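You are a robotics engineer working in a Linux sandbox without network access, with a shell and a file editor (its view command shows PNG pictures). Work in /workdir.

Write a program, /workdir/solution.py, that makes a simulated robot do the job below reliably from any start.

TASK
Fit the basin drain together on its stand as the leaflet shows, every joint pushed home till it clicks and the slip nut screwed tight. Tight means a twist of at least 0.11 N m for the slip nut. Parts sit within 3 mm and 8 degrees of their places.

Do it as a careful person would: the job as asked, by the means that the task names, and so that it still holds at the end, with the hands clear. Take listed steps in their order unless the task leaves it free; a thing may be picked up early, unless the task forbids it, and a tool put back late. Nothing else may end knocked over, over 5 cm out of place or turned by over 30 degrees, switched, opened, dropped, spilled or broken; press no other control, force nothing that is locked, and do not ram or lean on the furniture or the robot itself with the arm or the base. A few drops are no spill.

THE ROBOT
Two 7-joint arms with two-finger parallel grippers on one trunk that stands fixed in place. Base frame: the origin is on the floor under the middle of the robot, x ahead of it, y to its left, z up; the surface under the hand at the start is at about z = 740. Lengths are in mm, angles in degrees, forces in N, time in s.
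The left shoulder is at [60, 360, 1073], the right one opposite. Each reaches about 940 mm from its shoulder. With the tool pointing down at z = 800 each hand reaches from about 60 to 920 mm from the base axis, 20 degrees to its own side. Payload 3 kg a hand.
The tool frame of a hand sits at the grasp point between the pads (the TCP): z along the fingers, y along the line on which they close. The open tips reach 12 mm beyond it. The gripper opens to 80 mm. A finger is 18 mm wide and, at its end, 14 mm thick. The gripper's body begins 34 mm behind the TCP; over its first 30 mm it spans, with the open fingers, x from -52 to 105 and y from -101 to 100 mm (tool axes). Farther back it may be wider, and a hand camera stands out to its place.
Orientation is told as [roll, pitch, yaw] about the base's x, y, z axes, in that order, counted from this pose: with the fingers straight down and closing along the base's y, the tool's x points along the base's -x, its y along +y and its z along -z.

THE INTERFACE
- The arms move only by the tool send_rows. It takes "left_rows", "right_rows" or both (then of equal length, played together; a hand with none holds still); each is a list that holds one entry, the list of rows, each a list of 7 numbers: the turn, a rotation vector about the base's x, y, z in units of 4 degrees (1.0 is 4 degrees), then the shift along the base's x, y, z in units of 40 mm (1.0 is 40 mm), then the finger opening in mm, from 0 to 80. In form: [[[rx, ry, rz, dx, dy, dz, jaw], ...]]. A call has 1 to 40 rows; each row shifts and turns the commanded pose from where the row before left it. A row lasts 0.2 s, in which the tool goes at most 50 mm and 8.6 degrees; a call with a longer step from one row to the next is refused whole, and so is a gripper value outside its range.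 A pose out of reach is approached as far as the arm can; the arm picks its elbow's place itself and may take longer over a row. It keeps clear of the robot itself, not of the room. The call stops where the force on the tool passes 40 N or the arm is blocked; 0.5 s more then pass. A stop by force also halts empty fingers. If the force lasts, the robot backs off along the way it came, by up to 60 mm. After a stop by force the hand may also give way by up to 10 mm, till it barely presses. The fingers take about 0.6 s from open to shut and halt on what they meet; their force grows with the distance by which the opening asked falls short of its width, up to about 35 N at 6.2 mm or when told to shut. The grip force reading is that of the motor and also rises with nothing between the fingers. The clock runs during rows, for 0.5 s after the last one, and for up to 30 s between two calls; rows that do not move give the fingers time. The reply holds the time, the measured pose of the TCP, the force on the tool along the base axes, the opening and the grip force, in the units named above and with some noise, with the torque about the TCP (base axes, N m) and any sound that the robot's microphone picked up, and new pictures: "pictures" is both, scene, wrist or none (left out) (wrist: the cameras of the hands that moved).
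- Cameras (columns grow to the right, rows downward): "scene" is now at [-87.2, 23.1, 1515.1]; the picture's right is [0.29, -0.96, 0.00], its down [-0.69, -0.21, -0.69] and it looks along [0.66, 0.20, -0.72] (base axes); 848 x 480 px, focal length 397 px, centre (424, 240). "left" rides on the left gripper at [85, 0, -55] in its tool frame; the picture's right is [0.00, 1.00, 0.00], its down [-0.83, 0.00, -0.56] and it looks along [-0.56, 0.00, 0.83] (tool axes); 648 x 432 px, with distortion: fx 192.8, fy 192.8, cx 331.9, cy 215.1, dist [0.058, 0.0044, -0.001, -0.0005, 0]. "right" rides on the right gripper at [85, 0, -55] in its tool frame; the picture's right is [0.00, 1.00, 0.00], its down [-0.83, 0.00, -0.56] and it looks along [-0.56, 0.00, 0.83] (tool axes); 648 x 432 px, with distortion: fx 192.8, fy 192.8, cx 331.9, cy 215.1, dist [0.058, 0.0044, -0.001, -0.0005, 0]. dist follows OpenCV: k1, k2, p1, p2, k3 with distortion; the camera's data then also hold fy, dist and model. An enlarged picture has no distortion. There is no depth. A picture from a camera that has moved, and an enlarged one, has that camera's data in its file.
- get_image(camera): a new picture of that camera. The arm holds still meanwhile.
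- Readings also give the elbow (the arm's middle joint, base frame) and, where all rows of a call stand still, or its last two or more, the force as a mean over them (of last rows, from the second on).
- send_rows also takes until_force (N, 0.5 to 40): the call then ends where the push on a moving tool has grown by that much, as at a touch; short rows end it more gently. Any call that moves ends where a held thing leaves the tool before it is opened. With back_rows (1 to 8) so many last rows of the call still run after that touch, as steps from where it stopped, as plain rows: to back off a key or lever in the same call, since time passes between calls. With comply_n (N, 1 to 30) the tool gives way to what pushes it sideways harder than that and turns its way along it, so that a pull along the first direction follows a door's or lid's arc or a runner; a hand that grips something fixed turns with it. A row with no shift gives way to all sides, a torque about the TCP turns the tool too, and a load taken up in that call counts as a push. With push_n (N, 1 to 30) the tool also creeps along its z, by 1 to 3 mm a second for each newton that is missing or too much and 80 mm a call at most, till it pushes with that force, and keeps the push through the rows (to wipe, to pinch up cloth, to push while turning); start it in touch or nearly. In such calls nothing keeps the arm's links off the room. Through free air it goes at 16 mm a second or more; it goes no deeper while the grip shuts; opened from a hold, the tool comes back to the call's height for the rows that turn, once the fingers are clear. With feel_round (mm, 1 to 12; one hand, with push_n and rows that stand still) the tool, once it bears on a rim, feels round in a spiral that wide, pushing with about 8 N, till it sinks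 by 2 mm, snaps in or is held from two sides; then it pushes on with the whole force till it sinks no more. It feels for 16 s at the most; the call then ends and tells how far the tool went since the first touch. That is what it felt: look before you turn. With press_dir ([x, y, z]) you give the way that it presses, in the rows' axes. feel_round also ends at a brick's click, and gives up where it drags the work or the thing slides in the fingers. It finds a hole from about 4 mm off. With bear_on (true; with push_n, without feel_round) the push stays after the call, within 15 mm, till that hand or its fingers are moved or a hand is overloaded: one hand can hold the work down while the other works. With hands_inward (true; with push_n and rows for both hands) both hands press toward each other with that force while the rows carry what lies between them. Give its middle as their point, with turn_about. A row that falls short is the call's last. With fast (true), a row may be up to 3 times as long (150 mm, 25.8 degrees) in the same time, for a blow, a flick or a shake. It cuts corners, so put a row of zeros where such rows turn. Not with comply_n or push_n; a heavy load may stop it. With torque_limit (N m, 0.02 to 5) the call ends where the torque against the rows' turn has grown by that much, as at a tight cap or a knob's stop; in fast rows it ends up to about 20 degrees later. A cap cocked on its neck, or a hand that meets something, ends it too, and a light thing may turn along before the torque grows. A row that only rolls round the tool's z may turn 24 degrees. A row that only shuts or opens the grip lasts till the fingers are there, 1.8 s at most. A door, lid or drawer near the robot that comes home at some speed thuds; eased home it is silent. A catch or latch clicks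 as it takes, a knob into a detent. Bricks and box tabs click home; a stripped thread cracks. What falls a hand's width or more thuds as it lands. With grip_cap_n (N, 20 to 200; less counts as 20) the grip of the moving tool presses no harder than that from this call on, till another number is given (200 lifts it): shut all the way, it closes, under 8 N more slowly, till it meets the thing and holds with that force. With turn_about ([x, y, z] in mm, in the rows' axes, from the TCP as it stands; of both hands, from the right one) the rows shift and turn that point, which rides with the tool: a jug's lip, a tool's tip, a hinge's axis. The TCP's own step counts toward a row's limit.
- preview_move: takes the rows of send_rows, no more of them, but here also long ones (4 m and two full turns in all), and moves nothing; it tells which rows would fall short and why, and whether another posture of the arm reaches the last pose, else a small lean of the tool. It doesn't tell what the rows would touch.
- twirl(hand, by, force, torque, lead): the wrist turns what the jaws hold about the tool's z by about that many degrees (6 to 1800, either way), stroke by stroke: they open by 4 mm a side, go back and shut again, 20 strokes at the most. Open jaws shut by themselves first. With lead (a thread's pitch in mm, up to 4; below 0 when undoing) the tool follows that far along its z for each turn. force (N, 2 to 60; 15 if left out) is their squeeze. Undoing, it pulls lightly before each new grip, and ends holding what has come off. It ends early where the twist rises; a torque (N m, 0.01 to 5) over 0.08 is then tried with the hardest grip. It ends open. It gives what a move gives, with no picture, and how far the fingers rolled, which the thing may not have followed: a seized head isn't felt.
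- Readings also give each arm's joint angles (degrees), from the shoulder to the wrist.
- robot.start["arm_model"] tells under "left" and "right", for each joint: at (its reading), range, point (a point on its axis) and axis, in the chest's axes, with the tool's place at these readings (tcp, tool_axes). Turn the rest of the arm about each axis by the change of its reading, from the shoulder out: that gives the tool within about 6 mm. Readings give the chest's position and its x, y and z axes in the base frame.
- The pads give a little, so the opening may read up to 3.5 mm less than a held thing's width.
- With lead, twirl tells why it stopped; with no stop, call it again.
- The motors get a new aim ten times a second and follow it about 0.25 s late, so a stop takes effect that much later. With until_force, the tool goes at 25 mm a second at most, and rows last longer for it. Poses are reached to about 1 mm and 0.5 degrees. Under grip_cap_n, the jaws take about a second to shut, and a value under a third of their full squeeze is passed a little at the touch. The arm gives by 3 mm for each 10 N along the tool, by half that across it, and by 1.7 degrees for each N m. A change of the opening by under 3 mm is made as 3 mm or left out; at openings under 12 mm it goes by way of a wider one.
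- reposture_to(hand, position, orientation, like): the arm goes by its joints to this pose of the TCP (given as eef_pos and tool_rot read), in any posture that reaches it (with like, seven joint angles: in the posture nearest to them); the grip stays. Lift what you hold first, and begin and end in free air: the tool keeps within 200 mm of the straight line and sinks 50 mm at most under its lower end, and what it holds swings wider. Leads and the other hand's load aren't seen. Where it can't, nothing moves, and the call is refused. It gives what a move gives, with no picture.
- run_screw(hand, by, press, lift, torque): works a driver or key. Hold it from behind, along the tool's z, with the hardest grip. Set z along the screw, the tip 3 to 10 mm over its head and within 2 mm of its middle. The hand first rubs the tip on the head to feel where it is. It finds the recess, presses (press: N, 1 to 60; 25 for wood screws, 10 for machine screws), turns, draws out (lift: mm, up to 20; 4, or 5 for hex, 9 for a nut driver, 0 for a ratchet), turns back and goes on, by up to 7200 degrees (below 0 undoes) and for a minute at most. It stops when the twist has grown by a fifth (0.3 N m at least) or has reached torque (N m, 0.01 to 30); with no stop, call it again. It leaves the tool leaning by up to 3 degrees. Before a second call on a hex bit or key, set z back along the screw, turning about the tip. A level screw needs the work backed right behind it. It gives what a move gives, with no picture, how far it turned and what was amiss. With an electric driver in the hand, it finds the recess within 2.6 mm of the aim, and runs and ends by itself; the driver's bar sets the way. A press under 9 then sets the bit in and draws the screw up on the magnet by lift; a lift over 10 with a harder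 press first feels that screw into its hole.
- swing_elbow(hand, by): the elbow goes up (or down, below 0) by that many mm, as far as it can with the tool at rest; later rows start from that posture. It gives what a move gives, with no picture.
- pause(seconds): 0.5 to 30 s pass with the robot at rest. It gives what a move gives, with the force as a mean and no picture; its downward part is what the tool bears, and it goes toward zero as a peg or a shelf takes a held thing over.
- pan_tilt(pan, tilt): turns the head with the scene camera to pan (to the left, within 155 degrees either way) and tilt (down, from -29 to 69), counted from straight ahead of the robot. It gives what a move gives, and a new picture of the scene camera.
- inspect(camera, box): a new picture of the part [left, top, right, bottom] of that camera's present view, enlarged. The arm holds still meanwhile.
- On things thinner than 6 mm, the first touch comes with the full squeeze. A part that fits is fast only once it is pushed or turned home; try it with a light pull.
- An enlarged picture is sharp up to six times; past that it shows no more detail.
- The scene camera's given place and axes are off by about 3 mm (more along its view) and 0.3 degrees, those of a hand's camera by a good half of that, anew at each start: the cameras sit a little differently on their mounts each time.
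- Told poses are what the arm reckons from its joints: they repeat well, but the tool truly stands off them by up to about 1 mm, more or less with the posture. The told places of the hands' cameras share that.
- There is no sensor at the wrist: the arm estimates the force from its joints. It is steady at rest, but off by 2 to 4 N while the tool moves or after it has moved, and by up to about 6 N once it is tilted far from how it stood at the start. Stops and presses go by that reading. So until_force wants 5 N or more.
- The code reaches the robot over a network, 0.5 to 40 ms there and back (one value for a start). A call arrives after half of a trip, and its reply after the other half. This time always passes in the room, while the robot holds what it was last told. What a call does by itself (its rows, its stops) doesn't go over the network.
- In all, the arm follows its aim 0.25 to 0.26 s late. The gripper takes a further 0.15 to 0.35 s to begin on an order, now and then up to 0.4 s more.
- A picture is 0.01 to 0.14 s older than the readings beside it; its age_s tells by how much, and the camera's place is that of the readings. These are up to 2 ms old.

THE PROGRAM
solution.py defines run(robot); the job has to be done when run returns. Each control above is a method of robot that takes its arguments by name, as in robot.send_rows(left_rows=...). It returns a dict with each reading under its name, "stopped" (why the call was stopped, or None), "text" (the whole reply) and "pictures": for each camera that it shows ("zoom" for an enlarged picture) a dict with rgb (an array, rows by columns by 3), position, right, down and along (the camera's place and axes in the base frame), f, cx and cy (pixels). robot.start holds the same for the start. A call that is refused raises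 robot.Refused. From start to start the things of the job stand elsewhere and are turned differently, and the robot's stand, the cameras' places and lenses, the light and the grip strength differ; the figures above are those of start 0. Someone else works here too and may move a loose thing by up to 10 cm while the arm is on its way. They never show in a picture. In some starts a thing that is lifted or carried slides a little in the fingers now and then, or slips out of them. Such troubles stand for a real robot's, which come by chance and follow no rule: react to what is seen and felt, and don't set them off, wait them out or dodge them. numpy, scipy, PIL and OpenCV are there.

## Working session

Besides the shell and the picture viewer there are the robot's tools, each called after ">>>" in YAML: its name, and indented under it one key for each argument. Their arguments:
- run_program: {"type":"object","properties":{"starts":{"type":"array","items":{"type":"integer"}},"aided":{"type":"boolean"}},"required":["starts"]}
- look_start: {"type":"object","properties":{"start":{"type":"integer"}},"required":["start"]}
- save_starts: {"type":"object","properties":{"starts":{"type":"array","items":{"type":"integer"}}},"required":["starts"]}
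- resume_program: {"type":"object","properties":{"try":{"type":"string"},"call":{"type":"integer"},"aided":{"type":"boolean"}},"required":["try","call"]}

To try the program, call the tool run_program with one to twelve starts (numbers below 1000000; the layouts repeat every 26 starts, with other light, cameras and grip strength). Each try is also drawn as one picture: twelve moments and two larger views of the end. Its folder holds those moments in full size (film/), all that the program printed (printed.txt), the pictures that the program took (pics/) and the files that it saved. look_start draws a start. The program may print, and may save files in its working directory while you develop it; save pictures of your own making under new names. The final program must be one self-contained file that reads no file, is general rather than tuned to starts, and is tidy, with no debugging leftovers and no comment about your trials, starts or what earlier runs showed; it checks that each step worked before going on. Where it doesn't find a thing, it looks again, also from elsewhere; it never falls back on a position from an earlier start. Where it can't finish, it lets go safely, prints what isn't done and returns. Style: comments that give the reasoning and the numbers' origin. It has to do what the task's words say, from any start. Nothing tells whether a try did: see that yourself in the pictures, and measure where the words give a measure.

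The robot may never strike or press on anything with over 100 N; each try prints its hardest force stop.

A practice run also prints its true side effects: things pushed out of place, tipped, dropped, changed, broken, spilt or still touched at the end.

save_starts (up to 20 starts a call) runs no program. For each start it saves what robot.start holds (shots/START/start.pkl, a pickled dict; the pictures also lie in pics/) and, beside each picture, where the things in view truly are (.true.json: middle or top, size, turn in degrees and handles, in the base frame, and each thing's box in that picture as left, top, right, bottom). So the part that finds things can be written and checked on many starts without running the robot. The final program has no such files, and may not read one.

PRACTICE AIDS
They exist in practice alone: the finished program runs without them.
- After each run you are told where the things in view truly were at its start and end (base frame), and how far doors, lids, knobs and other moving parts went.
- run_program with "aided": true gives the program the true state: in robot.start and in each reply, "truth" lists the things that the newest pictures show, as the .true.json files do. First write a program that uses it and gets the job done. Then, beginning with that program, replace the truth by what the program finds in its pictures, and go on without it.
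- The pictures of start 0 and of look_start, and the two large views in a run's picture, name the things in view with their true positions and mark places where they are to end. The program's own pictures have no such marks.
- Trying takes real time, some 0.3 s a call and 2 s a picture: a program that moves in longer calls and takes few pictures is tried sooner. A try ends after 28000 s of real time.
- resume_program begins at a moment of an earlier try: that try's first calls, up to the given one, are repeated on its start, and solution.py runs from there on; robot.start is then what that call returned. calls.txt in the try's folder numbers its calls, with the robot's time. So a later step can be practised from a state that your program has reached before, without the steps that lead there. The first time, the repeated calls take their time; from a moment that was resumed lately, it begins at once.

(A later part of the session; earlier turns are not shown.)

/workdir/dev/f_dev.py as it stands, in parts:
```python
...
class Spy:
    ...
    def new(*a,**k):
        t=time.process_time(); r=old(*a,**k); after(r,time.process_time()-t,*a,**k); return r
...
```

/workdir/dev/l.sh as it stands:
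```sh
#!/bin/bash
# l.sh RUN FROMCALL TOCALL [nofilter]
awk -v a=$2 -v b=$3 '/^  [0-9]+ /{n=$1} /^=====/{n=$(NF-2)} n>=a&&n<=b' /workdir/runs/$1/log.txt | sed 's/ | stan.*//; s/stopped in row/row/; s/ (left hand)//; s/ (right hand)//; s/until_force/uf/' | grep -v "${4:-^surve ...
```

```bash
cd /workdir/dev; W=190 ./l.sh 049_start176 640 790; ls /workdir/runs/049_start176 | tr '\n' ' ' | cut -c1-3000
```

```text
 642 send l t1125 [ 449.9 480.1 1170. ] [ 0.1 -0.1 0. ] F [-0.1 -0.8 1. ] w75.2 
search cap v645 m0.92 [714.3 639. 749. ] err[-0.7 1. -1. ] 0.4s
 646 send l t1129 [701.1 625.2 824.1] [ -0.3 -15.1 45.3] F [-0.2 1.1 1.6] w75.2 
 647 send l t1133 {'uf': 14} [713.5 638.6 756. ] [ 0. -14.8 45.2] F [-0.5 -1.3 1.3] w75.2 cap [715, 638, 750] y-74.0 t0
 648 send l t1134 [713.6 639. 756.1] [ 0. -14.8 44.8] F [-0.6 -2.1 0.2] w54.4 
 649 send l t1136 [713.4 638.7 795.8] [ 0. -14.8 44.9] F [-0.3 -1.3 1.3] w54.4 
hold cap v650 0.85 best 0.86 n12 moved [ 0. 0.7 -0. ] [-0.2 -0.2 0.1] [713.6 639.2 788.7] err[ 0.6 1.2 -1.3]
TROUBLE 653 the part slipped out of the fingers
search cap v657 m0.82 [763.6 559.2 749.7] err[ 0.6 1.2 -0.3] 0.6s
plan cap ('left', 'hold', array([ 0., 0., 17.]), 'z', array([-0., -0., -1.]), 'q', array([ -16., 48., 0., 80., 0., 52., -166.]), None) 0.1s
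 658 send l t1147 [ 449.5 479.9 1169.6] [0. 0.2 0.1] F [-0.8 0.2 1.2] w75.2 
search cap v661 m0.70 [761.6 557.2 749.3] err[-1.4 -0.8 -0.7] 0.3s
 662 send l t1153 [761.7 556.6 827.6] [ 0. 0. -150.] F [-0.9 -0.8 1.3] w75.2 
 663 send l t1156 {'uf': 14} [762.1 557.1 755.9] [ 0. 0. -150.] F [ 1.5 -0.1 1.4] w75.2 cap [763, 558, 750] y-179.0 t180
 664 send l t1158 [762. 557. 755.6] [ 0. 0. -150.] F [ 1.5 -0.1 1.5] w54.4 
 665 send l t1160 [761.3 557.1 795. ] [ 0. -0.1 -150. ] F [ 0.4 -1.5 1.9] w54.4 
hold cap v666 0.72 best 0.73 n16 moved [-0.7 -0. 1.1] [ 0. 0.4 -0. ] [760.3 556.9 787.6] err[-1.7 -1.1 -1.4]
hold cap v675 0.77 best 0.77 n12 moved [0.8 0.4 0.1] [-0.1 0.1 0. ] [ 797.4 297.7 1068.6] err[ 0.4 0.7 -1.4]
settle stand v676 e0.73 moved [ 0.3 1.3 -0.4] [ 0.1 -0. -0.1] [765.7 201.6 762.9] err[-0.3 1.6 -0.1] yaw-108.5
settle stand v676 e0.73 moved [ 0.3 1.3 -0.4] [ 0.1 -0. -0.1] [765.7 201.6 762.9] err[-0.3 1.6 -0.1] yaw-108.5
settle short pipe v676 e0.81 moved [-0.5 -0.2 -0.3] [0.1 1.1 0. ] [797.7 298.2 947.3] err[-0.3 0.2 -0.7] yaw-108.5
 677 send l t1175 {'uf': 20} [ 797.2 298.4 1015.5] [ 0. -0.4 11.3] F [0. 0.1 2.3] w53.6 cap [797, 298, 1010] y-10.0 t180
hold cap v678 0.78 best 0.78 n12 moved [ 0.5 0. -0.3] [-0. 0. 0.] [ 796.9 298.4 1008.3] err[-0.1 0.4 -1.7]
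 679 send l t1176 [799. 298.5 998.9] [ 0. -0.5 11.3] F [-1.3 0.1 2. ] w53.6 
 680 send l t1177 [798.8 298.5 999. ] [ 0. -0.4 11.3] F [-1.4 0.2 1.8] w53.6 
 681 send l t1178 [797.7 297.4 999. ] [ 0. -0.5 11.3] F [-0.5 -0.3 1.6] w53.6 
 682 send l t1181 {'uf': 6} [798.1 297.3 993.1] [ 0.1 -0.4 11.3] F [ 0.2 -0.6 1.8] w53.6 ['row 14: FORCE'] cap [797, 297, 987] y-10.0 t180
 683 send l t1182 [797. 297.9 999. ] [ 0. -0.5 11.8] F [-0.4 0.5 0.6] w53.6 
 684 send l t1183 [797. 297.9 999.2] [ 0. -0.5 11.3] F [0. 0.6 0.3] w53.6 
 685 send l t1186 {'uf': 6} [797.5 298. 993.1] [ 0.1 -0.5 11.3] F [1.2 0.6 1.6] w53.6 ['row 13: FORCE'] cap [797, 298, 987] y-10.0 t180
 686 send l t1187 [799.5 298.9 998.8] [ 0. -0.5 11.3] F [0.3 0.1 1.6] w53.6 
 687 send l t1190 {'uf': 6} [799.6 298.7 993.2] [ 0.1 -0.5 11.3] F [-0.3 -0.7 0.8] w53.6 ['row 15: FORCE'] cap [799, 299, 987] y-10.0 t180
 688 send l t1192 [798.1 296.4 999.4] [ 0. -0.5 11.3] F [-1.1 0. -0.3] w53.6 
 689 send l t1195 {'uf': 6} [797.8 296.9 993.3] [ 0.1 -0.5 11.3] F [-0.8 -0.4 0.5] w53.6 ['row 13: FORCE'] cap [797, 297, 987] y-10.0 t180
 690 send l t1196 [798. 299.2 999.3] [-0.4 -0.4 11.3] F [0.7 0.2 1.6] w53.6 
 691 send l t1196 [798. 299. 999.4] [ 0. -0.5 11.3] F [0.5 0.8 1.2] w53.6 
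 692 send l t1199 {'uf': 6} [798. 298.9 993.2] [ 0.1 -0.5 11.3] F [ 0.1 -0.1 2.4] w53.6 ['row 12: FORCE'] cap [797, 299, 987] y-10.0 t180
 693 send l t1201 {'uf': 20} [ 798.6 298.1 1015.4] [ 0.1 -0.5 11.3] F [-1.7 0.1 2.5] w53.6 cap [798, 298, 1009] y-10.0 t180
hold cap v694 0.78 best 0.78 n20 moved [0.2 0.2 0.3] [ 0. 0.4 -0. ] [ 798.2 298.3 1007.9] err[ 0.2 0.3 -1.1]
 695 send l t1203 [799.1 297. 999.2] [-0.1 -1. 11.3] F [-0.7 1.1 1.2] w53.6 
 696 send l t1206 {'uf': 6} [799.1 296.8 993.4] [ 0. -1. 11.3] F [-1.7 1.1 3.2] w53.6 ['row 12: FORCE'] cap [798, 297, 987] y-10.0 t180
 697 send l t1207 [799.1 299.2 999.3] [-0.1 -1. 11.3] F [-0.8 0.8 1.3] w53.6 
 698 send l t1210 {'uf': 6} [798.8 299.2 993.4] [ 0. -1. 11.3] F [-2.1 0.8 1. ] w53.6 ['row 14: FORCE'] cap [798, 299, 987] y-10.0 t180
 699 send l t1211 [797. 296.6 999.3] [ 0. -1. 11.3] F [-0.1 -0.8 0.5] w53.6 
 700 send l t1214 {'uf': 6} [797.2 296.5 993.3] [ 0. -1. 11.3] F [-1.1 -0.6 1. ] w53.6 ['row 14: FORCE'] cap [797, 296, 987] y-10.0 t180
 701 send l t1215 [796.8 299. 999.3] [-0.1 -1. 11.3] F [-0.4 -0.1 -0.5] w53.6 
 702 send l t1218 {'uf': 6} [797. 298.7 993.3] [ 0. -1. 11.3] F [-0.8 -2.2 0.9] w53.6 ['row 13: FORCE'] cap [797, 299, 987] y-10.0 t180
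 703 send l t1219 [799.8 297.4 998.7] [ 0. -0.5 11.3] F [ 0.2 -1.1 1.3] w53.6 
 704 send l t1220 [ 801.5 297.3 1000.7] [-0.1 -1. 11.3] F [ 0.2 -0.7 2.8] w53.6 
 705 send l t1221 [800.5 296.3 999.8] [-0.1 -1. 11.3] F [-0.5 -1. 1.5] w53.6 
 706 send l t1224 {'uf': 6} [800.4 296.7 993.2] [ 0. -1. 11.3] F [ 0.2 -1.5 2.8] w53.6 ['row 13: FORCE'] cap [800, 296, 987] y-10.0 t180
 707 send l t1225 {'uf': 20} [ 798.8 297.6 1015.6] [-0.1 -1. 11.3] F [-1.2 -0.2 1.3] w53.6 cap [798, 297, 1010] y-10.0 t180
hold cap v708 0.77 best 0.78 n20 moved [-0.4 -0.2 -0.4] [ 0. 0.4 -0. ] [ 799. 297.7 1008.4] err[ 1. 0.7 -1.6]
 709 send l t1227 [799.8 300.5 999.7] [ 0.4 -1.1 11.3] F [ 0.6 -1.3 1.5] w53.6 
 710 send l t1228 [799.7 299.1 998.1] [-0.2 -1.5 11.3] F [-0.2 -2.4 1.1] w53.6 
 711 send l t1228 [799.5 298.8 999.5] [ 0.4 -1.1 11.3] F [-0.6 -1.5 -0.4] w53.6 
 712 send l t1232 {'uf': 6} [799.8 299.1 993.1] [ 0.2 -1. 11.3] F [-1.6 -1.1 1.3] w53.6 ['row 13: FORCE'] cap [799, 299, 987] y-10.0 t180
 713 send l t1233 [795.2 297.4 999.1] [ 0.2 -1.5 11.3] F [-0.5 -0.3 0.6] w53.6 
 714 send l t1236 {'uf': 6} [794.9 297.8 993.3] [ 0.2 -1.5 11.3] F [-0.2 -0.7 1.8] w53.6 ['row 13: FORCE'] cap [794, 298, 987] y-10.0 t179
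 715 send l t1237 [800.6 298.3 999.2] [-0.3 -1.4 11.3] F [0.2 0.6 0.4] w53.6 
 716 send l t1240 {'uf': 6} [800.7 298. 993.2] [-0.2 -0.9 11.3] F [ 0.3 -1.2 2.2] w53.6 ['row 13: FORCE'] cap [800, 298, 987] y-10.0 t180
 717 send l t1241 [798.5 296.4 999. ] [ 0.2 -1.5 11.3] F [-1.4 -0.8 2.2] w53.6 
 718 send l t1244 {'uf': 6} [798.9 296.3 993.2] [ 0.2 -1.4 11.3] F [-0.1 0.2 2.4] w53.6 ['row 14: FORCE'] cap [798, 296, 987] y-10.0 t180
 719 send l t1245 [797.2 299.9 998.6] [-0.3 -1.3 11.2] F [ 0.2 -0.6 1.3] w53.6 
 720 send l t1248 {'uf': 6} [797.3 300. 993.3] [-0.3 -1.3 11.3] F [-0.4 0.2 2.1] w53.6 ['row 13: FORCE'] cap [797, 300, 987] y-10.0 t180
 721 send l t1250 {'uf': 20} [ 798.2 297.4 1014.6] [ 0.2 -1.3 11.2] F [ 0.1 -0.6 1.8] w53.6 cap [798, 297, 1009] y-10.0 t180
hold cap v722 0.77 best 0.77 n12 moved [ 0.3 0.1 -0.1] [ 0. 0.4 -0. ] [ 798.2 297.6 1007.6] err[ 0.2 0.6 -1.4]
 723 send l t1251 [797.7 296.3 999.8] [ 0.2 -1.4 11.2] F [-0.7 0. 0.8] w53.6 
 724 send l t1252 [797.7 294.9 998.9] [ 0.1 -1.9 11.2] F [0.3 0.3 0.8] w53.6 
 725 send l t1255 {'uf': 6} [797.5 294.8 993.2] [ 0.1 -1.8 11.2] F [ 0.4 -0.4 2.8] w53.6 ['row 12: FORCE'] cap [797, 295, 987] y-10.0 t180
 726 send l t1256 [796.7 300.2 998.7] [ 0.1 -1.8 11.3] F [ 0.1 -0.7 0.1] w53.6 
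 727 send l t1259 {'uf': 6} [796.5 299.8 993.2] [ 0.1 -1.8 11.2] F [-0.1 -0.2 1.8] w53.6 ['row 12: FORCE'] cap [796, 300, 987] y-10.0 t180
 728 send l t1260 [800.3 295.9 998.9] [ 0.1 -1.9 11.3] F [-0.2 -0.1 1.6] w53.6 
 729 send l t1263 {'uf': 6} [799.9 295.8 993.2] [ 0.2 -1.4 11.3] F [-1.1 0.6 2.6] w53.6 ['row 13: FORCE'] cap [799, 296, 987] y-10.0 t180
 730 send l t1264 [798.8 300.9 998.8] [ 0.1 -1.8 11.2] F [ 0.2 -0.9 1.6] w53.6 
 731 send l t1267 {'uf': 6} [798.6 300.7 993.1] [ 0.1 -1.8 11.2] F [ 0.5 -0.5 1.8] w53.6 ['row 14: FORCE'] cap [798, 301, 987] y-10.0 t180
 732 send l t1268 [795.6 295.7 998.8] [ 0.1 -1.8 11.2] F [0.1 0.5 1. ] w53.6 
 733 send l t1271 {'uf': 6} [795.6 295.9 993.2] [ 0.2 -1.8 11.2] F [-0.3 0.2 2.3] w53.6 ['row 12: FORCE'] cap [795, 296, 987] y-10.0 t180
 734 send l t1272 {'uf': 20} [ 798.8 298.3 1015.4] [ 0.1 -1.9 11.2] F [-0.7 -0.8 0.8] w53.6 cap [798, 298, 1009] y-10.0 t180
hold cap v735 0.78 best 0.78 n20 moved [ 0.2 -0. 0.4] [ 0.1 0.5 -0. ] [ 798.8 298.5 1008. ] err[ 0.8 0.5 -1. ]
 736 send l t1274 [794.3 298.1 999.4] [ 0.1 -1.8 11.2] F [-0.6 0. 1.8] w53.6 
 737 send l t1278 {'uf': 6} [794.7 298.3 993.3] [ 0.2 -1.8 11.2] F [ 0.4 -1.2 1. ] w53.6 ['row 14: FORCE'] cap [794, 298, 987] y-10.0 t180
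 738 send l t1278 [801.1 297.9 998.7] [ 0.1 -2.3 11.2] F [-0.9 0.3 1.1] w53.6 
 739 send l t1279 [ 802.3 296.8 1000.4] [ 0. -2.3 11.2] F [ 0.2 -0.3 1.6] w53.6 
 740 send l t1280 [801.1 297.8 999.2] [ 0. -2.3 11.2] F [-0.1 -0.8 2.5] w53.6 
 741 send l t1284 {'uf': 6} [801.2 297.6 993.1] [ 0.1 -2.3 11.2] F [ 0. -0.5 2. ] w53.6 ['row 15: FORCE'] cap [801, 298, 987] y-10.0 t180
 742 send l t1284 [801.1 299.4 998.6] [ 0. -2.3 11.2] F [-1.3 -1.7 2.1] w53.6 
 743 send l t1285 [ 801.1 299.7 1000.7] [ 0.7 -2. 11.2] F [0.1 0.1 1.2] w53.6 
 744 send l t1286 [801. 299.7 999.5] [ 0. -2.3 10.7] F [ 0.4 -1.3 0.5] w53.6 
 745 send l t1289 {'uf': 6} [801.3 299.5 993.2] [ 0.1 -2.3 11.3] F [ 1.4 -0.3 2.2] w53.6 ['row 14: FORCE'] cap [801, 300, 987] y-10.0 t180
 746 send l t1290 [794.3 297.2 998.9] [ 0. -2.3 11.2] F [-0.8 0.1 1.6] w53.6 
 747 send l t1293 {'uf': 6} [794. 297.1 993.4] [ 0.1 -2.3 11.2] F [ 0.8 -0.5 3.3] w53.6 ['row 12: FORCE'] cap [793, 297, 987] y-10.0 t180
 748 send l t1294 [802.1 298.5 998.8] [ 0. -2.3 11.3] F [-2.3 -1.8 1.7] w53.6 
 749 send l t1298 {'uf': 6} [802.1 298.5 993.2] [ 0.1 -2.3 11.3] F [-0.9 0.5 1.8] w53.6 ['row 14: FORCE'] cap [801, 298, 987] y-10.0 t180
 750 send l t1299 {'uf': 20} [ 798.6 297.9 1015.7] [ 0.1 -1.8 11.3] F [-0.1 -0.9 0.8] w53.6 cap [798, 298, 1010] y-10.0 t180
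hold cap v751 0.77 best 0.78 n20 moved [ 0. -0. -0.3] [-0. 0.4 0. ] [ 798.6 298.1 1008.6] err[ 0.6 0.1 -1.4]
 752 send l t1301 [796.5 295.5 999.1] [ 0. -2.8 11.3] F [0.5 1.5 1.7] w53.6 
 753 send l t1304 {'uf': 6} [796.3 295.4 993.3] [ 0. -2.7 11.3] F [ 0. -1.2 2.5] w53.6 ['row 12: FORCE'] cap [796, 295, 987] y-10.0 t180
 754 send l t1305 [794.8 299.1 998.9] [ 0. -2.8 11.3] F [ 0.1 -0.3 1.4] w53.6 
 755 send l t1308 {'uf': 6} [795.2 299.1 993. ] [ 0.1 -2.3 11.3] F [-0.6 -0.8 2.1] w53.6 ['row 13: FORCE'] cap [795, 299, 987] y-10.0 t180
 756 send l t1309 [801.1 296.4 999.3] [ 0.5 -2.9 11.3] F [-0.8 1.2 1.9] w53.6 
 757 send l t1310 [801.1 296.6 999.1] [-0.1 -2.8 11.3] F [ 0. -0.2 0. ] w53.6 
 758 send l t1313 {'uf': 6} [801. 296.8 993.2] [ 0.1 -2.3 11.3] F [ 0.3 -0.3 2.2] w53.6 ['row 13: FORCE'] cap [800, 297, 987] y-10.0 t180
 759 send l t1314 [800.4 300.1 998.7] [ 0. -2.7 11.3] F [0.3 0.2 2. ] w53.6 
 760 send l t1317 {'uf': 6} [799.8 299.7 993.3] [ 0. -2.7 11.3] F [-0.7 0.2 2.3] w53.6 ['row 14: FORCE'] cap [799, 300, 987] y-10.0 t180
 761 send l t1318 [793.6 296. 998.9] [ 0. -2.7 11.3] F [-0.2 0. 1.8] w53.6 
 762 send l t1321 {'uf': 6} [793.8 296.1 993.3] [ 0. -2.7 11.3] F [0.8 1.1 1.7] w53.6 ['row 14: FORCE'] cap [793, 296, 987] y-10.0 t180
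 763 send l t1322 {'uf': 20} [ 797.9 298.6 1015.1] [ 0.1 -2.2 11.3] F [-1.2 0.1 0. ] w53.6 cap [797, 298, 1009] y-10.0 t180
hold cap v764 0.78 best 0.78 n20 moved [-0.3 0. 0. ] [ 0.1 0.3 -0. ] [ 798.3 298.9 1008. ] err[ 1.3 0.9 -1. ]
 765 send l t1324 [794.4 297.6 998.9] [ 0.5 -2.9 11.3] F [-0.6 -0.4 1.2] w53.6 
 766 send l t1325 [793.6 298.1 998.9] [-0.2 -3.3 11.3] F [-2. -1. 1.8] w53.6 
 767 send l t1326 [792.3 297.6 999. ] [ 0.5 -2.9 11.3] F [ 0.4 -0.5 2.4] w53.6 
 768 send l t1329 {'uf': 6} [792.7 297.7 993.3] [ 0.4 -2.9 11.3] F [-0.7 -0.2 2.1] w53.6 ['row 14: FORCE'] cap [792, 298, 987] y-10.0 t180
 769 send l t1330 [802.5 298. 999.1] [-0.1 -2.7 11.3] F [-0.2 -1.1 1.6] w53.6 
 770 send l t1334 {'uf': 6} [802.4 298.1 993.2] [ 0.2 -2.8 11.3] F [ 0.1 -1.2 0.8] w53.6 ['row 15: FORCE'] cap [802, 298, 987] y-10.0 t180
 771 send l t1335 [802.3 299.2 998.8] [ 0.1 -2.8 11.3] F [-0.6 0.1 2.3] w53.6 
 772 send l t1338 {'uf': 6} [801.8 299.2 993.2] [ 0.2 -2.8 11.3] F [-1.3 0.2 2.5] w53.6 ['row 14: FORCE'] cap [801, 299, 987] y-10.0 t180
 773 send l t1339 [798.6 294.7 999.1] [ 0.2 -2.8 11.3] F [-0.5 -0.7 1.3] w53.6 
 774 send l t1342 {'uf': 6} [798.3 294.5 993.2] [ 0.2 -2.8 11.3] F [-0.7 -0.5 2.9] w53.6 ['row 13: FORCE'] cap [798, 294, 987] y-10.0 t180
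 775 send l t1343 [799.1 294.6 999.1] [ 0.1 -3.3 11.3] F [-0.9 -1. 1.1] w53.6 
 776 send l t1346 {'uf': 6} [798.4 294.5 993.4] [ 0.1 -3.3 11.3] F [-0.6 0.1 2.2] w53.6 ['row 12: FORCE'] cap [798, 294, 987] y-10.0 t180
 777 send l t1347 {'uf': 20} [ 798.5 298.4 1014.5] [ 0.2 -2.9 11.3] F [0.3 0.5 0.7] w53.6 cap [798, 298, 1009] y-10.0 t180
hold cap v778 0.77 best 0.78 n20 moved [ 0.3 -0.2 -0.3] [ 0. 0.4 -0. ] [ 798.7 298.5 1007.7] err[ 0.7 0.5 -1.3]
 779 send l t1349 [796.2 300.6 999.2] [ 0.2 -2.9 11.3] F [-1.1 -1.1 3.2] w53.6 
 780 send l t1350 [797.3 301.4 999.2] [ 0.1 -3.4 11.3] F [-1.4 -2.2 2. ] w53.6 
 781 send l t1354 {'uf': 6} [797.5 301.7 993.2] [ 0.1 -3.3 11.3] F [-0.5 -0.9 0.4] w53.6 ['row 15: FORCE'] cap [797, 301, 987] y-10.0 t180
TROUBLE 781 the cap found no way in
 782 send l t1355 [ 798. 297.5 1014.4] [ 0.1 -3.3 11.3] F [-0.7 -0.5 1.2] w53.6 
hold cap v792 0.75 best 0.75 n16 moved [-0.2 0.6 1.9] [ 0.2 0.5 -0. ] [732.2 537. 852.7] err[ 1.2 -0. -1.3]
calls.txt film film.png log.txt pics printed.txt records.pkl solution.py state_0.pkl state_146.pkl state_260.pkl state_326.pkl state_387.pkl state_434.pkl state_546.pkl state_57.pkl state_636.pkl state_92.pkl truths.pkl v007.jpg v008.jpg v012.jpg v016.jpg v019.jpg v024.jpg v031.jpg v032.jpg v034.jpg v048.jpg v050.jpg v065.jpg v070.jpg v077.jpg v078.jpg v079.jpg v081.jpg v100.jpg v1005.jpg v1024.jpg v1036.jpg v105.jpg v1051.jpg v1066.jpg v1083.jpg v1098.jpg v1115.jpg v1126.jpg v1131.jpg v1142.jpg v1143.jpg v1145.jpg v115.jpg v1161.jpg v1175.jpg v1193.jpg v1205.jpg v1217.jpg v1232.jpg v1245.jpg v1258.jpg v1275.jpg v1286.jpg v129.jpg v1292.jpg v130.jpg v1303.jpg v1304.jpg v1306.jpg v132.jpg v1324.jpg v1340.jpg v1353.jpg v1368.jpg v1383.jpg v1399.jpg v1413.jpg v1425.jpg v1430.jpg v1439.jpg v1444.jpg v1452.jpg v1453.jpg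 v1455.jpg v1469.jpg v1488.jpg v1490.jpg v1499.jpg v1512.jpg v1526.jpg v154.jpg v1544.jpg v1557.jpg v1575.jpg v159.jpg v1593.jpg v1606.jpg v1611.jpg v1620.jpg v1621.jpg v1623.jpg v1641.jpg v1658.jpg v167.jpg v1676.jpg v1690.jpg v1706.jpg v1724.jpg v1726.jpg v1734.jpg v1769.jpg v179.jpg v180.jpg v182.jpg v202.jpg v207.jpg v214.jpg v233.jpg v243.jpg v244.jpg v246.jpg v267.jpg v272.jpg v284.jpg v285.jpg v287.jpg v297.jpg v301.jpg v311.jpg v312.jpg v314.jpg v334.jpg v340.jpg v350.jpg v351.jpg v353.jpg v363.jpg v365.jpg v370.jpg v376.jpg v377.jpg v379.jpg v387.jpg v395.jpg v400.jpg v412.jpg v413.jpg v415.jpg v425.jpg v427.jpg v430.jpg v433.jpg v441.jpg v467.jpg v492.jpg v517.jpg v546.jpg v555.jpg v561.jpg v570.jpg v571.jpg v573.jpg v583.jpg v585.jpg v588.jpg v591.jpg v596.jpg v605.jpg v609.jpg v615.jpg v625.jpg v626.jpg v628.jpg v645.jpg v650.jpg v657.jpg v661.jpg v666.jpg v675.jpg v676.jpg v678.jpg v694.jpg v708.jpg v722.jpg v735.jpg v751.jpg v764.jpg v778.jpg v792.jpg v802.jpg v811.jpg v816.jpg v824.jpg v825.jpg v827.jpg v842.jpg v858.jpg v871.jpg v883.jpg v898.jpg v913.jpg v926.jpg v938.jpg v949.jpg v958.jpg v963.jpg v971.jpg v972.jpg v974.jpg v988.jpg 
```

```bash
cd /workdir/dev; cat mont.py; python3 - <<'E'
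from PIL import Image
r='/workdir/runs/049_start176/'
ims=[Image.open(r+f'v{n}.jpg') for n in (645,661,650,666,816,675)]
for i in ims: print(i.size)
W=640
ims=[i.resize((W,int(i.size[1]*W/i.size[0]))) for i in ims]
H=max(i.size[1] for i in ims)
M=Image.new('RGB',(W*2,H*3))
for k,i in enumerate(ims): M.paste(i,((k%2)*W,(k//2)*H))
M.save('m.png')
E
```

```text
import sys
from PIL import Image, ImageDraw
# mont.py out cols cellw files...
out,cols,cw=sys.argv[1],int(sys.argv[2]),int(sys.argv[3]); fs=sys.argv[4:]
ims=[Image.open(f).convert('RGB') for f in fs]
ims=[i.resize((cw,int(i.height*cw/i.width)),Image.LANCZOS) for i in ims]
ch=max(i.height for i in ims)
W=Image.new('RGB',(cols*cw,ch*((len(ims)+cols-1)//cols)))
for k,i in enumerate(ims):
    ImageDraw.Draw(i).text((3,3),'/'.join(fs[k].split('/')[-1:]),fill=(0,255,255))
    W.paste(i,((k%cols)*cw,(k//cols)*ch))
W.save(out)
(648, 436)
(648, 436)
(648, 436)
(648, 436)
(648, 436)
(648, 436)
```

```bash
cd /workdir/dev; cat a_geom.py
```

```text
"""Fit the basin drain together on its stand, in the order of the leaflet.

Lengths are in mm, angles in degrees, forces in N.  A pose is a 4 x 4 matrix in the base frame.
"""
import contextlib
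import functools

import cv2
import numpy as np
from scipy.spatial.distance import cdist
from scipy.spatial.transform import Rotation

EX, EY, EZ = np.eye(3)
BENCH_Z = 740.0
TOOL_DOWN = np.diag([-1.0, 1.0, -1.0])  # the tool's axes at roll = pitch = yaw = 0


# ------------------------------------------------------------------------------------------ poses

def pose(R=np.eye(3), p=(0.0, 0.0, 0.0)):
    T = np.eye(4)
    T[:3, :3], T[:3, 3] = R, p
    return T


def shift(p):
    return pose(p=p)


def turn(axis, angle, about=np.zeros(3)):
    R = Rotation.from_rotvec(np.asarray(axis) * angle, degrees=True).as_matrix()
    return pose(R, about - R @ about)


def moved(T, d):
    """T (one pose or many) shifted by d in the base frame."""
    T = T.copy()
    T[..., :3, 3] += d
    return T


def place(T, P):
    """The points P, given in the frame T (one pose or many), in the base frame."""
    return P @ np.swapaxes(T[..., :3, :3], -1, -2) + T[..., None, :3, 3]


def unit(v):
    return v / (np.linalg.norm(v, axis=-1, keepdims=True) + 1e-12)


def square_to(a):
    """Two unit vectors square to a and to each other."""
    u = unit(np.cross(a, EX if abs(a[0]) < 0.9 else EY))
    return u, np.cross(a, u)


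def between(a, b):
    return float(np.degrees(np.arctan2(np.linalg.norm(np.cross(a, b)), a @ b)))


def gap(A, B):
    """The shift and the rotation vector that take the pose A to B."""
    return B[:3, 3] - A[:3, 3], Rotation.from_matrix(B[:3, :3] @ A[:3, :3].T).as_rotvec(degrees=True)


def heading(v):
    return float(np.degrees(np.arctan2(v[1], v[0])))


inv = np.linalg.inv
norm = np.linalg.norm


# ----------------------------------------------------------------------------------------- shapes

class Shape:
    """A union of cylinders and boxes, with the edges that a camera can see on it."""

    def __init__(self):
        self.rods = np.zeros((0, 9))   # middle, axis, half length, radius, bore
        self.boxes = []                # pose, half sizes
        self.edges = np.zeros((0, 6))  # a point on a sharp edge, the edge's direction
        self.limbs = np.zeros((0, 7))  # a point on the axis of a round stretch, that axis, radius

    def ring(self, middle, axis, radius):
        t = np.linspace(0, 2 * np.pi, int(max(10, 1.5 * radius)), endpoint=False)
        u, v = square_to(axis)
        out = np.outer(np.cos(t), u) + np.outer(np.sin(t), v)
        self.edges = np.vstack([self.edges, np.hstack([middle + radius * out, np.cross(axis, out)])])
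        return self

    def lines(self, *corners, shut=True, step=6.0):
        corners = np.array(corners, float)
        for a, b in zip(corners, np.roll(corners, -1, 0) if shut else corners[1:]):
            n = int(norm(b - a) / step)
            points = a + np.outer((np.arange(n) + 0.5) / n, b - a)
            self.edges = np.vstack([self.edges, np.hstack([points, np.tile(unit(b - a), (n, 1))])])
        return self

    def rings(self, *levels):
        """Rings round the z axis, each given as (z, radius)."""
        for z, radius in levels:
            self.ring(z * EZ, EZ, radius)
        return self

    def tube(self, axis, start, end, radius, at=(0.0, 0.0, 0.0), rims=True, bore=0.0):
        """A cylinder along axis through the point at; one can see through its bore."""
        at = np.array(at, float)
        self.rods = np.vstack([self.rods, [*(at + axis * (start + end) / 2), *axis, (end - start) / 2, radius, bore]])
        n = max(1, int((end - start) / 4))
        for s in start + (end - start) * (np.arange(n) + 0.5) / n:
            self.limbs = np.vstack([self.limbs, [*(at + axis * s), *axis, radius]])
        for s in (start, end) if rims else ():
            self.ring(at + axis * s, axis, radius)
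        return self

    def bend(self, middle, u, v, sweep, angle, radius):
        """A pipe on an arc of radius sweep that starts at middle + sweep * u and turns toward v."""
        def station(t):
            return middle + sweep * (np.cos(t) * u + np.sin(t) * v), np.cos(t) * v - np.sin(t) * u

        for t in np.radians(np.arange(7.5, angle, 15.0)):  # thinner, so as not to hide the true outline
            p, a = station(t)
            self.rods = np.vstack([self.rods, [*p, *a, 0.14 * sweep, radius - 0.5, 0]])
        for t in np.radians(np.arange(3.0, angle, 6.0)):
            p, a = station(t)
            self.limbs = np.vstack([self.limbs, [*p, *a, radius]])
        return self

    def box(self, low, high):
        low, high = np.array(low, float), np.array(high, float)
        self.boxes = self.boxes + [(shift((low + high) / 2), (high - low) / 2)]
        return self

    def at(self, T):
        """This shape, put at the pose T."""
        s = Shape()
        for name in ('rods', 'edges', 'limbs'):
            a = getattr(self, name)
            setattr(s, name, np.hstack([place(T, a[:, :3]), a[:, 3:6] @ T[:3, :3].T, a[:, 6:]]))
        s.boxes = [(T @ B, half) for B, half in self.boxes]
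        return s

    def __add__(self, other):
        s = Shape()
        for name in ('rods', 'edges', 'limbs'):
            setattr(s, name, np.vstack([getattr(self, name), getattr(other, name)]))
        s.boxes = self.boxes + other.boxes
        return s

    def hulls(self, n=16):
        """For each cylinder and box, points whose convex hull it is."""
        t = np.linspace(0, 2 * np.pi, n, endpoint=False)
        out = []
        for rod in self.rods:
            u, v = square_to(rod[3:6])
            circle = rod[:3] + rod[7] * (np.outer(np.cos(t), u) + np.outer(np.sin(t), v))
            out.append(np.vstack([circle - rod[3:6] * rod[6], circle + rod[3:6] * rod[6]]))
        signs = np.array([[i, j, k] for i in (-1, 1) for j in (-1, 1) for k in (-1, 1)])
        return out + [place(B, signs * half) for B, half in self.boxes]

    def skin(self):
        """Points spread over the surface: the hulls, and a circle half way along each long cylinder."""
        hulls = self.hulls(10)
        return np.vstack(hulls + [(hull[:10] + hull[10:]) / 2 for hull, rod in zip(hulls, self.rods) if rod[6] > 20])

    def distance(self, P):
        """How far the points P (n x 3) lie outside the shape; below 0 inside."""
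        d = np.full(len(P), 1e3)
        if len(self.rods):
            c, a = self.rods[:, :3], self.rods[:, 3:6]
            z = P @ a.T - (c * a).sum(1)
            out = np.sqrt(np.maximum((P * P).sum(1)[:, None] - 2 * P @ c.T + (c * c).sum(1) - z * z, 0)) - self.rods[:, 7]
            z = np.abs(z) - self.rods[:, 6]
            d = (np.hypot(np.maximum(out, 0), np.maximum(z, 0)) + np.minimum(np.maximum(out, z), 0)).min(1)
        for B, half in self.boxes:
            q = np.abs((P - B[:3, 3]) @ B[:3, :3]) - half
            d = np.minimum(d, norm(np.maximum(q, 0), axis=1) + np.minimum(q.max(1), 0))
        return d

    def hides(self, P, eye):
        """Which of the points P the shape hides from the eye (0.2 mm is pared off, so not its own edges)."""
        ray = eye - P
        hidden = np.zeros(len(P), bool)
        if len(self.rods):
            a, half, r = self.rods[:, 3:6], self.rods[:, 6] - 0.2, self.rods[:, 7] - 0.2
            w = P[:, None] - self.rods[:, :3]
            z, dz = (w * a).sum(2), ray @ a.T + 1e-9
            A = (ray * ray).sum(1)[:, None] - dz * dz + 1e-9
            B = (w * ray[:, None]).sum(2) - z * dz
            C = (w * w).sum(2) - z * z  # along the ray, the squared distance from the axis is A t t + 2 B t + C
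            disc = B * B - A * (C - r * r)
            root = np.sqrt(np.maximum(disc, 0))
            t0, t1 = (-half - z) / dz, (half - z) / dz
            enter = np.maximum(np.maximum((-B - root) / A, np.minimum(t0, t1)), 0)
            leave = np.minimum(np.minimum((-B + root) / A, np.maximum(t0, t1)), 1)
            widest = np.maximum(enter * (A * enter + 2 * B), leave * (A * leave + 2 * B)) + C
            hidden = ((disc > 0) & (enter < leave) & (widest > (self.rods[:, 8] + 0.2) ** 2)).any(1)
        for B, half in self.boxes:
            q, d = (P - B[:3, 3]) @ B[:3, :3], ray @ B[:3, :3] + 1e-9
            t0, t1 = (0.2 - half - q) / d, (half - 0.2 - q) / d
            hidden |= np.maximum(np.minimum(t0, t1).max(1), 0) < np.minimum(np.maximum(t0, t1).min(1), 1)
        return hidden

    def outline(self, eye):
        """The edge points seen from the eye, and at each the direction across its edge and the line of sight."""
        c, a, r = self.limbs[:, :3], self.limbs[:, 3:6], self.limbs[:, 6:]
        w = eye - c
        w = w - a * (w * a).sum(1, keepdims=True)
        k = np.minimum(r / (norm(w, axis=1, keepdims=True) + 1e-9), 1)
        toward, side = k * unit(w), np.sqrt(1 - k * k) * np.cross(a, unit(w))
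        sharp = self.edges[:, :3]
        P = np.vstack([sharp, c + r * (toward + side), c + r * (toward - side)])
        across = np.vstack([unit(np.cross(self.edges[:, 3:], sharp - eye)), toward + side, toward - side])
        seen = ~self.hides(P, eye)
        return P[seen], across[seen]


# ------------------------------------------------------------------------------------------ parts
# All sizes were measured in enlarged pictures of the hands' cameras.

HUB, SOCKET = 28.3, 18.0  # a fitting's outer radius, and how deep a pipe sits in it


class Part:
    """shape, face (what of it bears its colour) and rests (its ways to lie or stand) are in the part's own frame.

    holds: where the pads can take it, as (point, axis, width).  A round part looks the same when
    spun about its z, a reversible one also when turned end for end.
    """

    def __init__(self, shape, colour, holds, rests, is_round=True, reversible=False, face=None):
        self.shape, self.colour, self.holds, self.face = shape, colour, holds, face or shape
        self.is_round, self.reversible = is_round, reversible
        self.skin = self.face.skin()
        self.middle = (self.skin.min(0) + self.skin.max(0)) / 2
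        self.size = float(norm(shape.skin() - self.middle, axis=1).max())
        self.rests = []
        for rest in rests:  # on the bench, with its middle over the origin
            low = min(place(rest, h)[:, 2].min() for h in shape.hulls(48))
            x, y, _ = rest[:3, :3] @ self.middle
            self.rests.append(shift([-x, -y, BENCH_Z - low]) @ rest)

    def nearest(self, T, near):
        """Of the poses in which the part looks as at T, the one that is turned least from near."""
        if not self.is_round:
            return T
        was, now = near[:3, 2], T[:3, 2] * (-1 if self.reversible and T[:3, 2] @ near[:3, 2] < 0 else 1)
        axis = unit(np.cross(was, now) + 1e-9 * near[:3, 0])
        return pose(turn(axis, between(was, now))[:3, :3] @ near[:3, :3], T[:3, 3])

    def lies(self, step):
        """Its rests, each turned about the vertical in steps of that many degrees as far as that makes a difference."""
        out = []
        for rest in self.rests:
            span = step if self.is_round and abs(rest[2, 2]) > 0.9 else 180 if self.reversible else 360
            out.append(np.array([turn(EZ, a) @ rest for a in np.linspace(0, span, round(span / step), endpoint=False)]))
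        return out


UPRIGHT, UPSIDE_DOWN, ON_SIDE, ON_OTHER_SIDE = np.eye(4), turn(EX, 180), turn(EX, 90), turn(EX, -90)
ANY_WAY = [UPRIGHT, UPSIDE_DOWN, ON_SIDE]


def make_pipe(length, colour):
    h = length / 2
    shape = Shape().tube(EZ, -h + 1.2, h - 1.2, 24.13, bore=20.2)
    for side in (-1, 1):  # the band's edge, and the chamfered end
        shape.rings((8 * side, 24.18), (h * side, 22.8), (h * side, 20.2))
    spots = sorted({side * (h - back) for side in (-1, 1) for back in (13, 22, 34) if back < h})
    return Part(shape, colour, [(z * EZ, EZ, 48.0) for z in spots], [UPRIGHT, ON_SIDE], reversible=True)


def make_tee():
    """z runs up the stack and x along the branch, which sweeps down into it, as the leaflet's arrow does."""
    shape = Shape().tube(EZ, -33, 33, 25.5, rims=False).bend(np.array([40.0, 0, -32]), EZ, -EX, 39.2, 90, 24.1)
    shape.tube(EZ, -55, -33, HUB).tube(EZ, 33, 55, HUB).tube(EX, 40, 62, HUB, at=7.2 * EZ)
    shape.ring(-55 * EZ, EZ, 24.6).ring(55 * EZ, EZ, 24.6).ring(np.array([62, 0, 7.2]), EX, 24.6)
    holds = [(z * EZ, EZ, 2 * HUB) for z in (46, 53, -46)] + [(np.array([52, 0, 7.2]), EX, 2 * HUB), (7 * EZ, EZ, 51.0)]
    return Part(shape, 'black', holds, [UPRIGHT, ON_SIDE, ON_OTHER_SIDE, UPSIDE_DOWN, turn(EY, 90)], is_round=False)


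def make_trap():
    """The origin is the middle of the outlet's mouth, x leads into it, z is up when it is fitted."""
    down, up = 49.3 * EX, 117.0 * EX
    shape = Shape().tube(EX, 0, 21.7, HUB).ring(np.zeros(3), EX, 24.6)
    shape.bend(np.array([20.6, 0, -28.7]), EZ, EX, 28.7, 90, 24.2).tube(EZ, -70.2, -28.7, 24.2, at=down, rims=False)
    shape.tube(EZ, -69.5, -55.5, 27.9, at=down).bend(np.array([83.15, 0, -70.2]), -EX, -EZ, 33.85, 180, 24.2)
    shape.tube(EZ, -70.2, -43.8, 24.2, at=up, rims=False).tube(EZ, -43.8, -22.1, HUB, at=up).ring(up - 22.1 * EZ, EZ, 24.6)
    return Part(shape, 'black', [(9 * EX, EX, 2 * HUB)], [ON_OTHER_SIDE, ON_SIDE], is_round=False)


FLANGE = Shape().tube(EZ, 20.5, 26, 51.8).tube(EZ, 26, 47, 28.5).ring(47 * EZ, EZ, 24.3)


def make_stand(fitted=Shape()):
    """The origin lies on the bench under the flange, x runs along the board."""
    board = Shape().box([-70, -65, 0], [275, 65, 20]).lines([-70, -65, 20], [275, -65, 20], [275, 65, 20], [-70, 65, 20])
    for x, y in ((30, 30), (30, -30), (-30, 30), (-30, -30)):  # the washers
        board.ring(np.array([x, y, 27.0]), EZ, 5.3)
    return Part(FLANGE + board + fitted, 'black', [], [UPRIGHT], face=FLANGE)


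def make_leaflet():
    """A 420 x 297 sheet that leans back on an easel; the origin is the middle of its foot.

    It is found by its lower part, as its top is out of the pictures.
    """
    lean = turn(EY, 27)
    sheet = Shape().box([0, -210, 0], [1, 210, 120]).lines([0, -210, 120], [0, -210, 0], [0, 210, 0], [0, 210, 120], shut=False)
    easel = Shape().box([1, -210, 16], [30, 210, 297]).at(lean).box([60, -210, 0], [193, 210, 110])
    return Part(sheet.at(lean) + easel, 'grey', [], [UPRIGHT], is_round=False, face=sheet.at(lean))


def make_adapter():
    """From the bottom up: the ledge on which the tailpiece stops, the spigot, the collar and the thread."""
    shape = Shape().tube(EZ, 0, 6.4, 22.5, rims=False, bore=14.2).rings((0, 14.2), (6.4, 14.2), (6.4, 16.35))
    shape.limbs = shape.limbs[:0]
    shape.tube(EZ, 1.2, 19.7, 24.1, bore=16.4).tube(EZ, 19.7, 31.2, 27.3, bore=16.4)
    shape.tube(EZ, 31.2, 45.5, 21.8, rims=False, bore=16.4).rings((46, 19.8), (46, 17.8), (44.2, 16.35))
    holds = [(z * EZ, EZ, width) for z, width in ((7, 48.2), (29.5, 54.6), (31.5, 54.6), (43.5, 42.8), (45.5, 42.8))]
    return Part(shape, 'black', holds, ANY_WAY)


def make_cap():
    """It has a seam below its chamfered top."""
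    shape = Shape().tube(EZ, 0, 19.5, 27.6).ring(0 * EZ, EZ, 24.3).ring(16.3 * EZ, EZ, 27.6).ring(20.2 * EZ, EZ, 26.8)
    return Part(shape, 'orange', [(z * EZ, EZ, 55.2) for z in (6, 14)], ANY_WAY)


PARTS = {
    'stand': make_stand(),
    'leaflet': make_leaflet(),
    'medium pipe': make_pipe(76, 'yellow'),
    'tee': make_tee(),
    'long pipe': make_pipe(100, 'blue'),
    'trap': make_trap(),
    'adapter': make_adapter(),
    'tailpiece': Part(Shape().tube(EZ, -55, 55, 16.0, bore=13.7).rings((-55, 13.7), (55, 13.7)), 'chrome',
                      [(z * EZ, EZ, 32.0) for z in (-40, -25, 25, 40)], [UPRIGHT, ON_SIDE], reversible=True),
    'slip nut': Part(Shape().tube(EZ, 0, 15.8, 26.7).ring(15.8 * EZ, EZ, 16.7).ring(0 * EZ, EZ, 21.7), 'white',
                     [(z * EZ, EZ, 54.0) for z in (2.3, 13.5)], ANY_WAY),
    'short pipe': make_pipe(58, 'green'),
    'cap': make_cap(),
}
```

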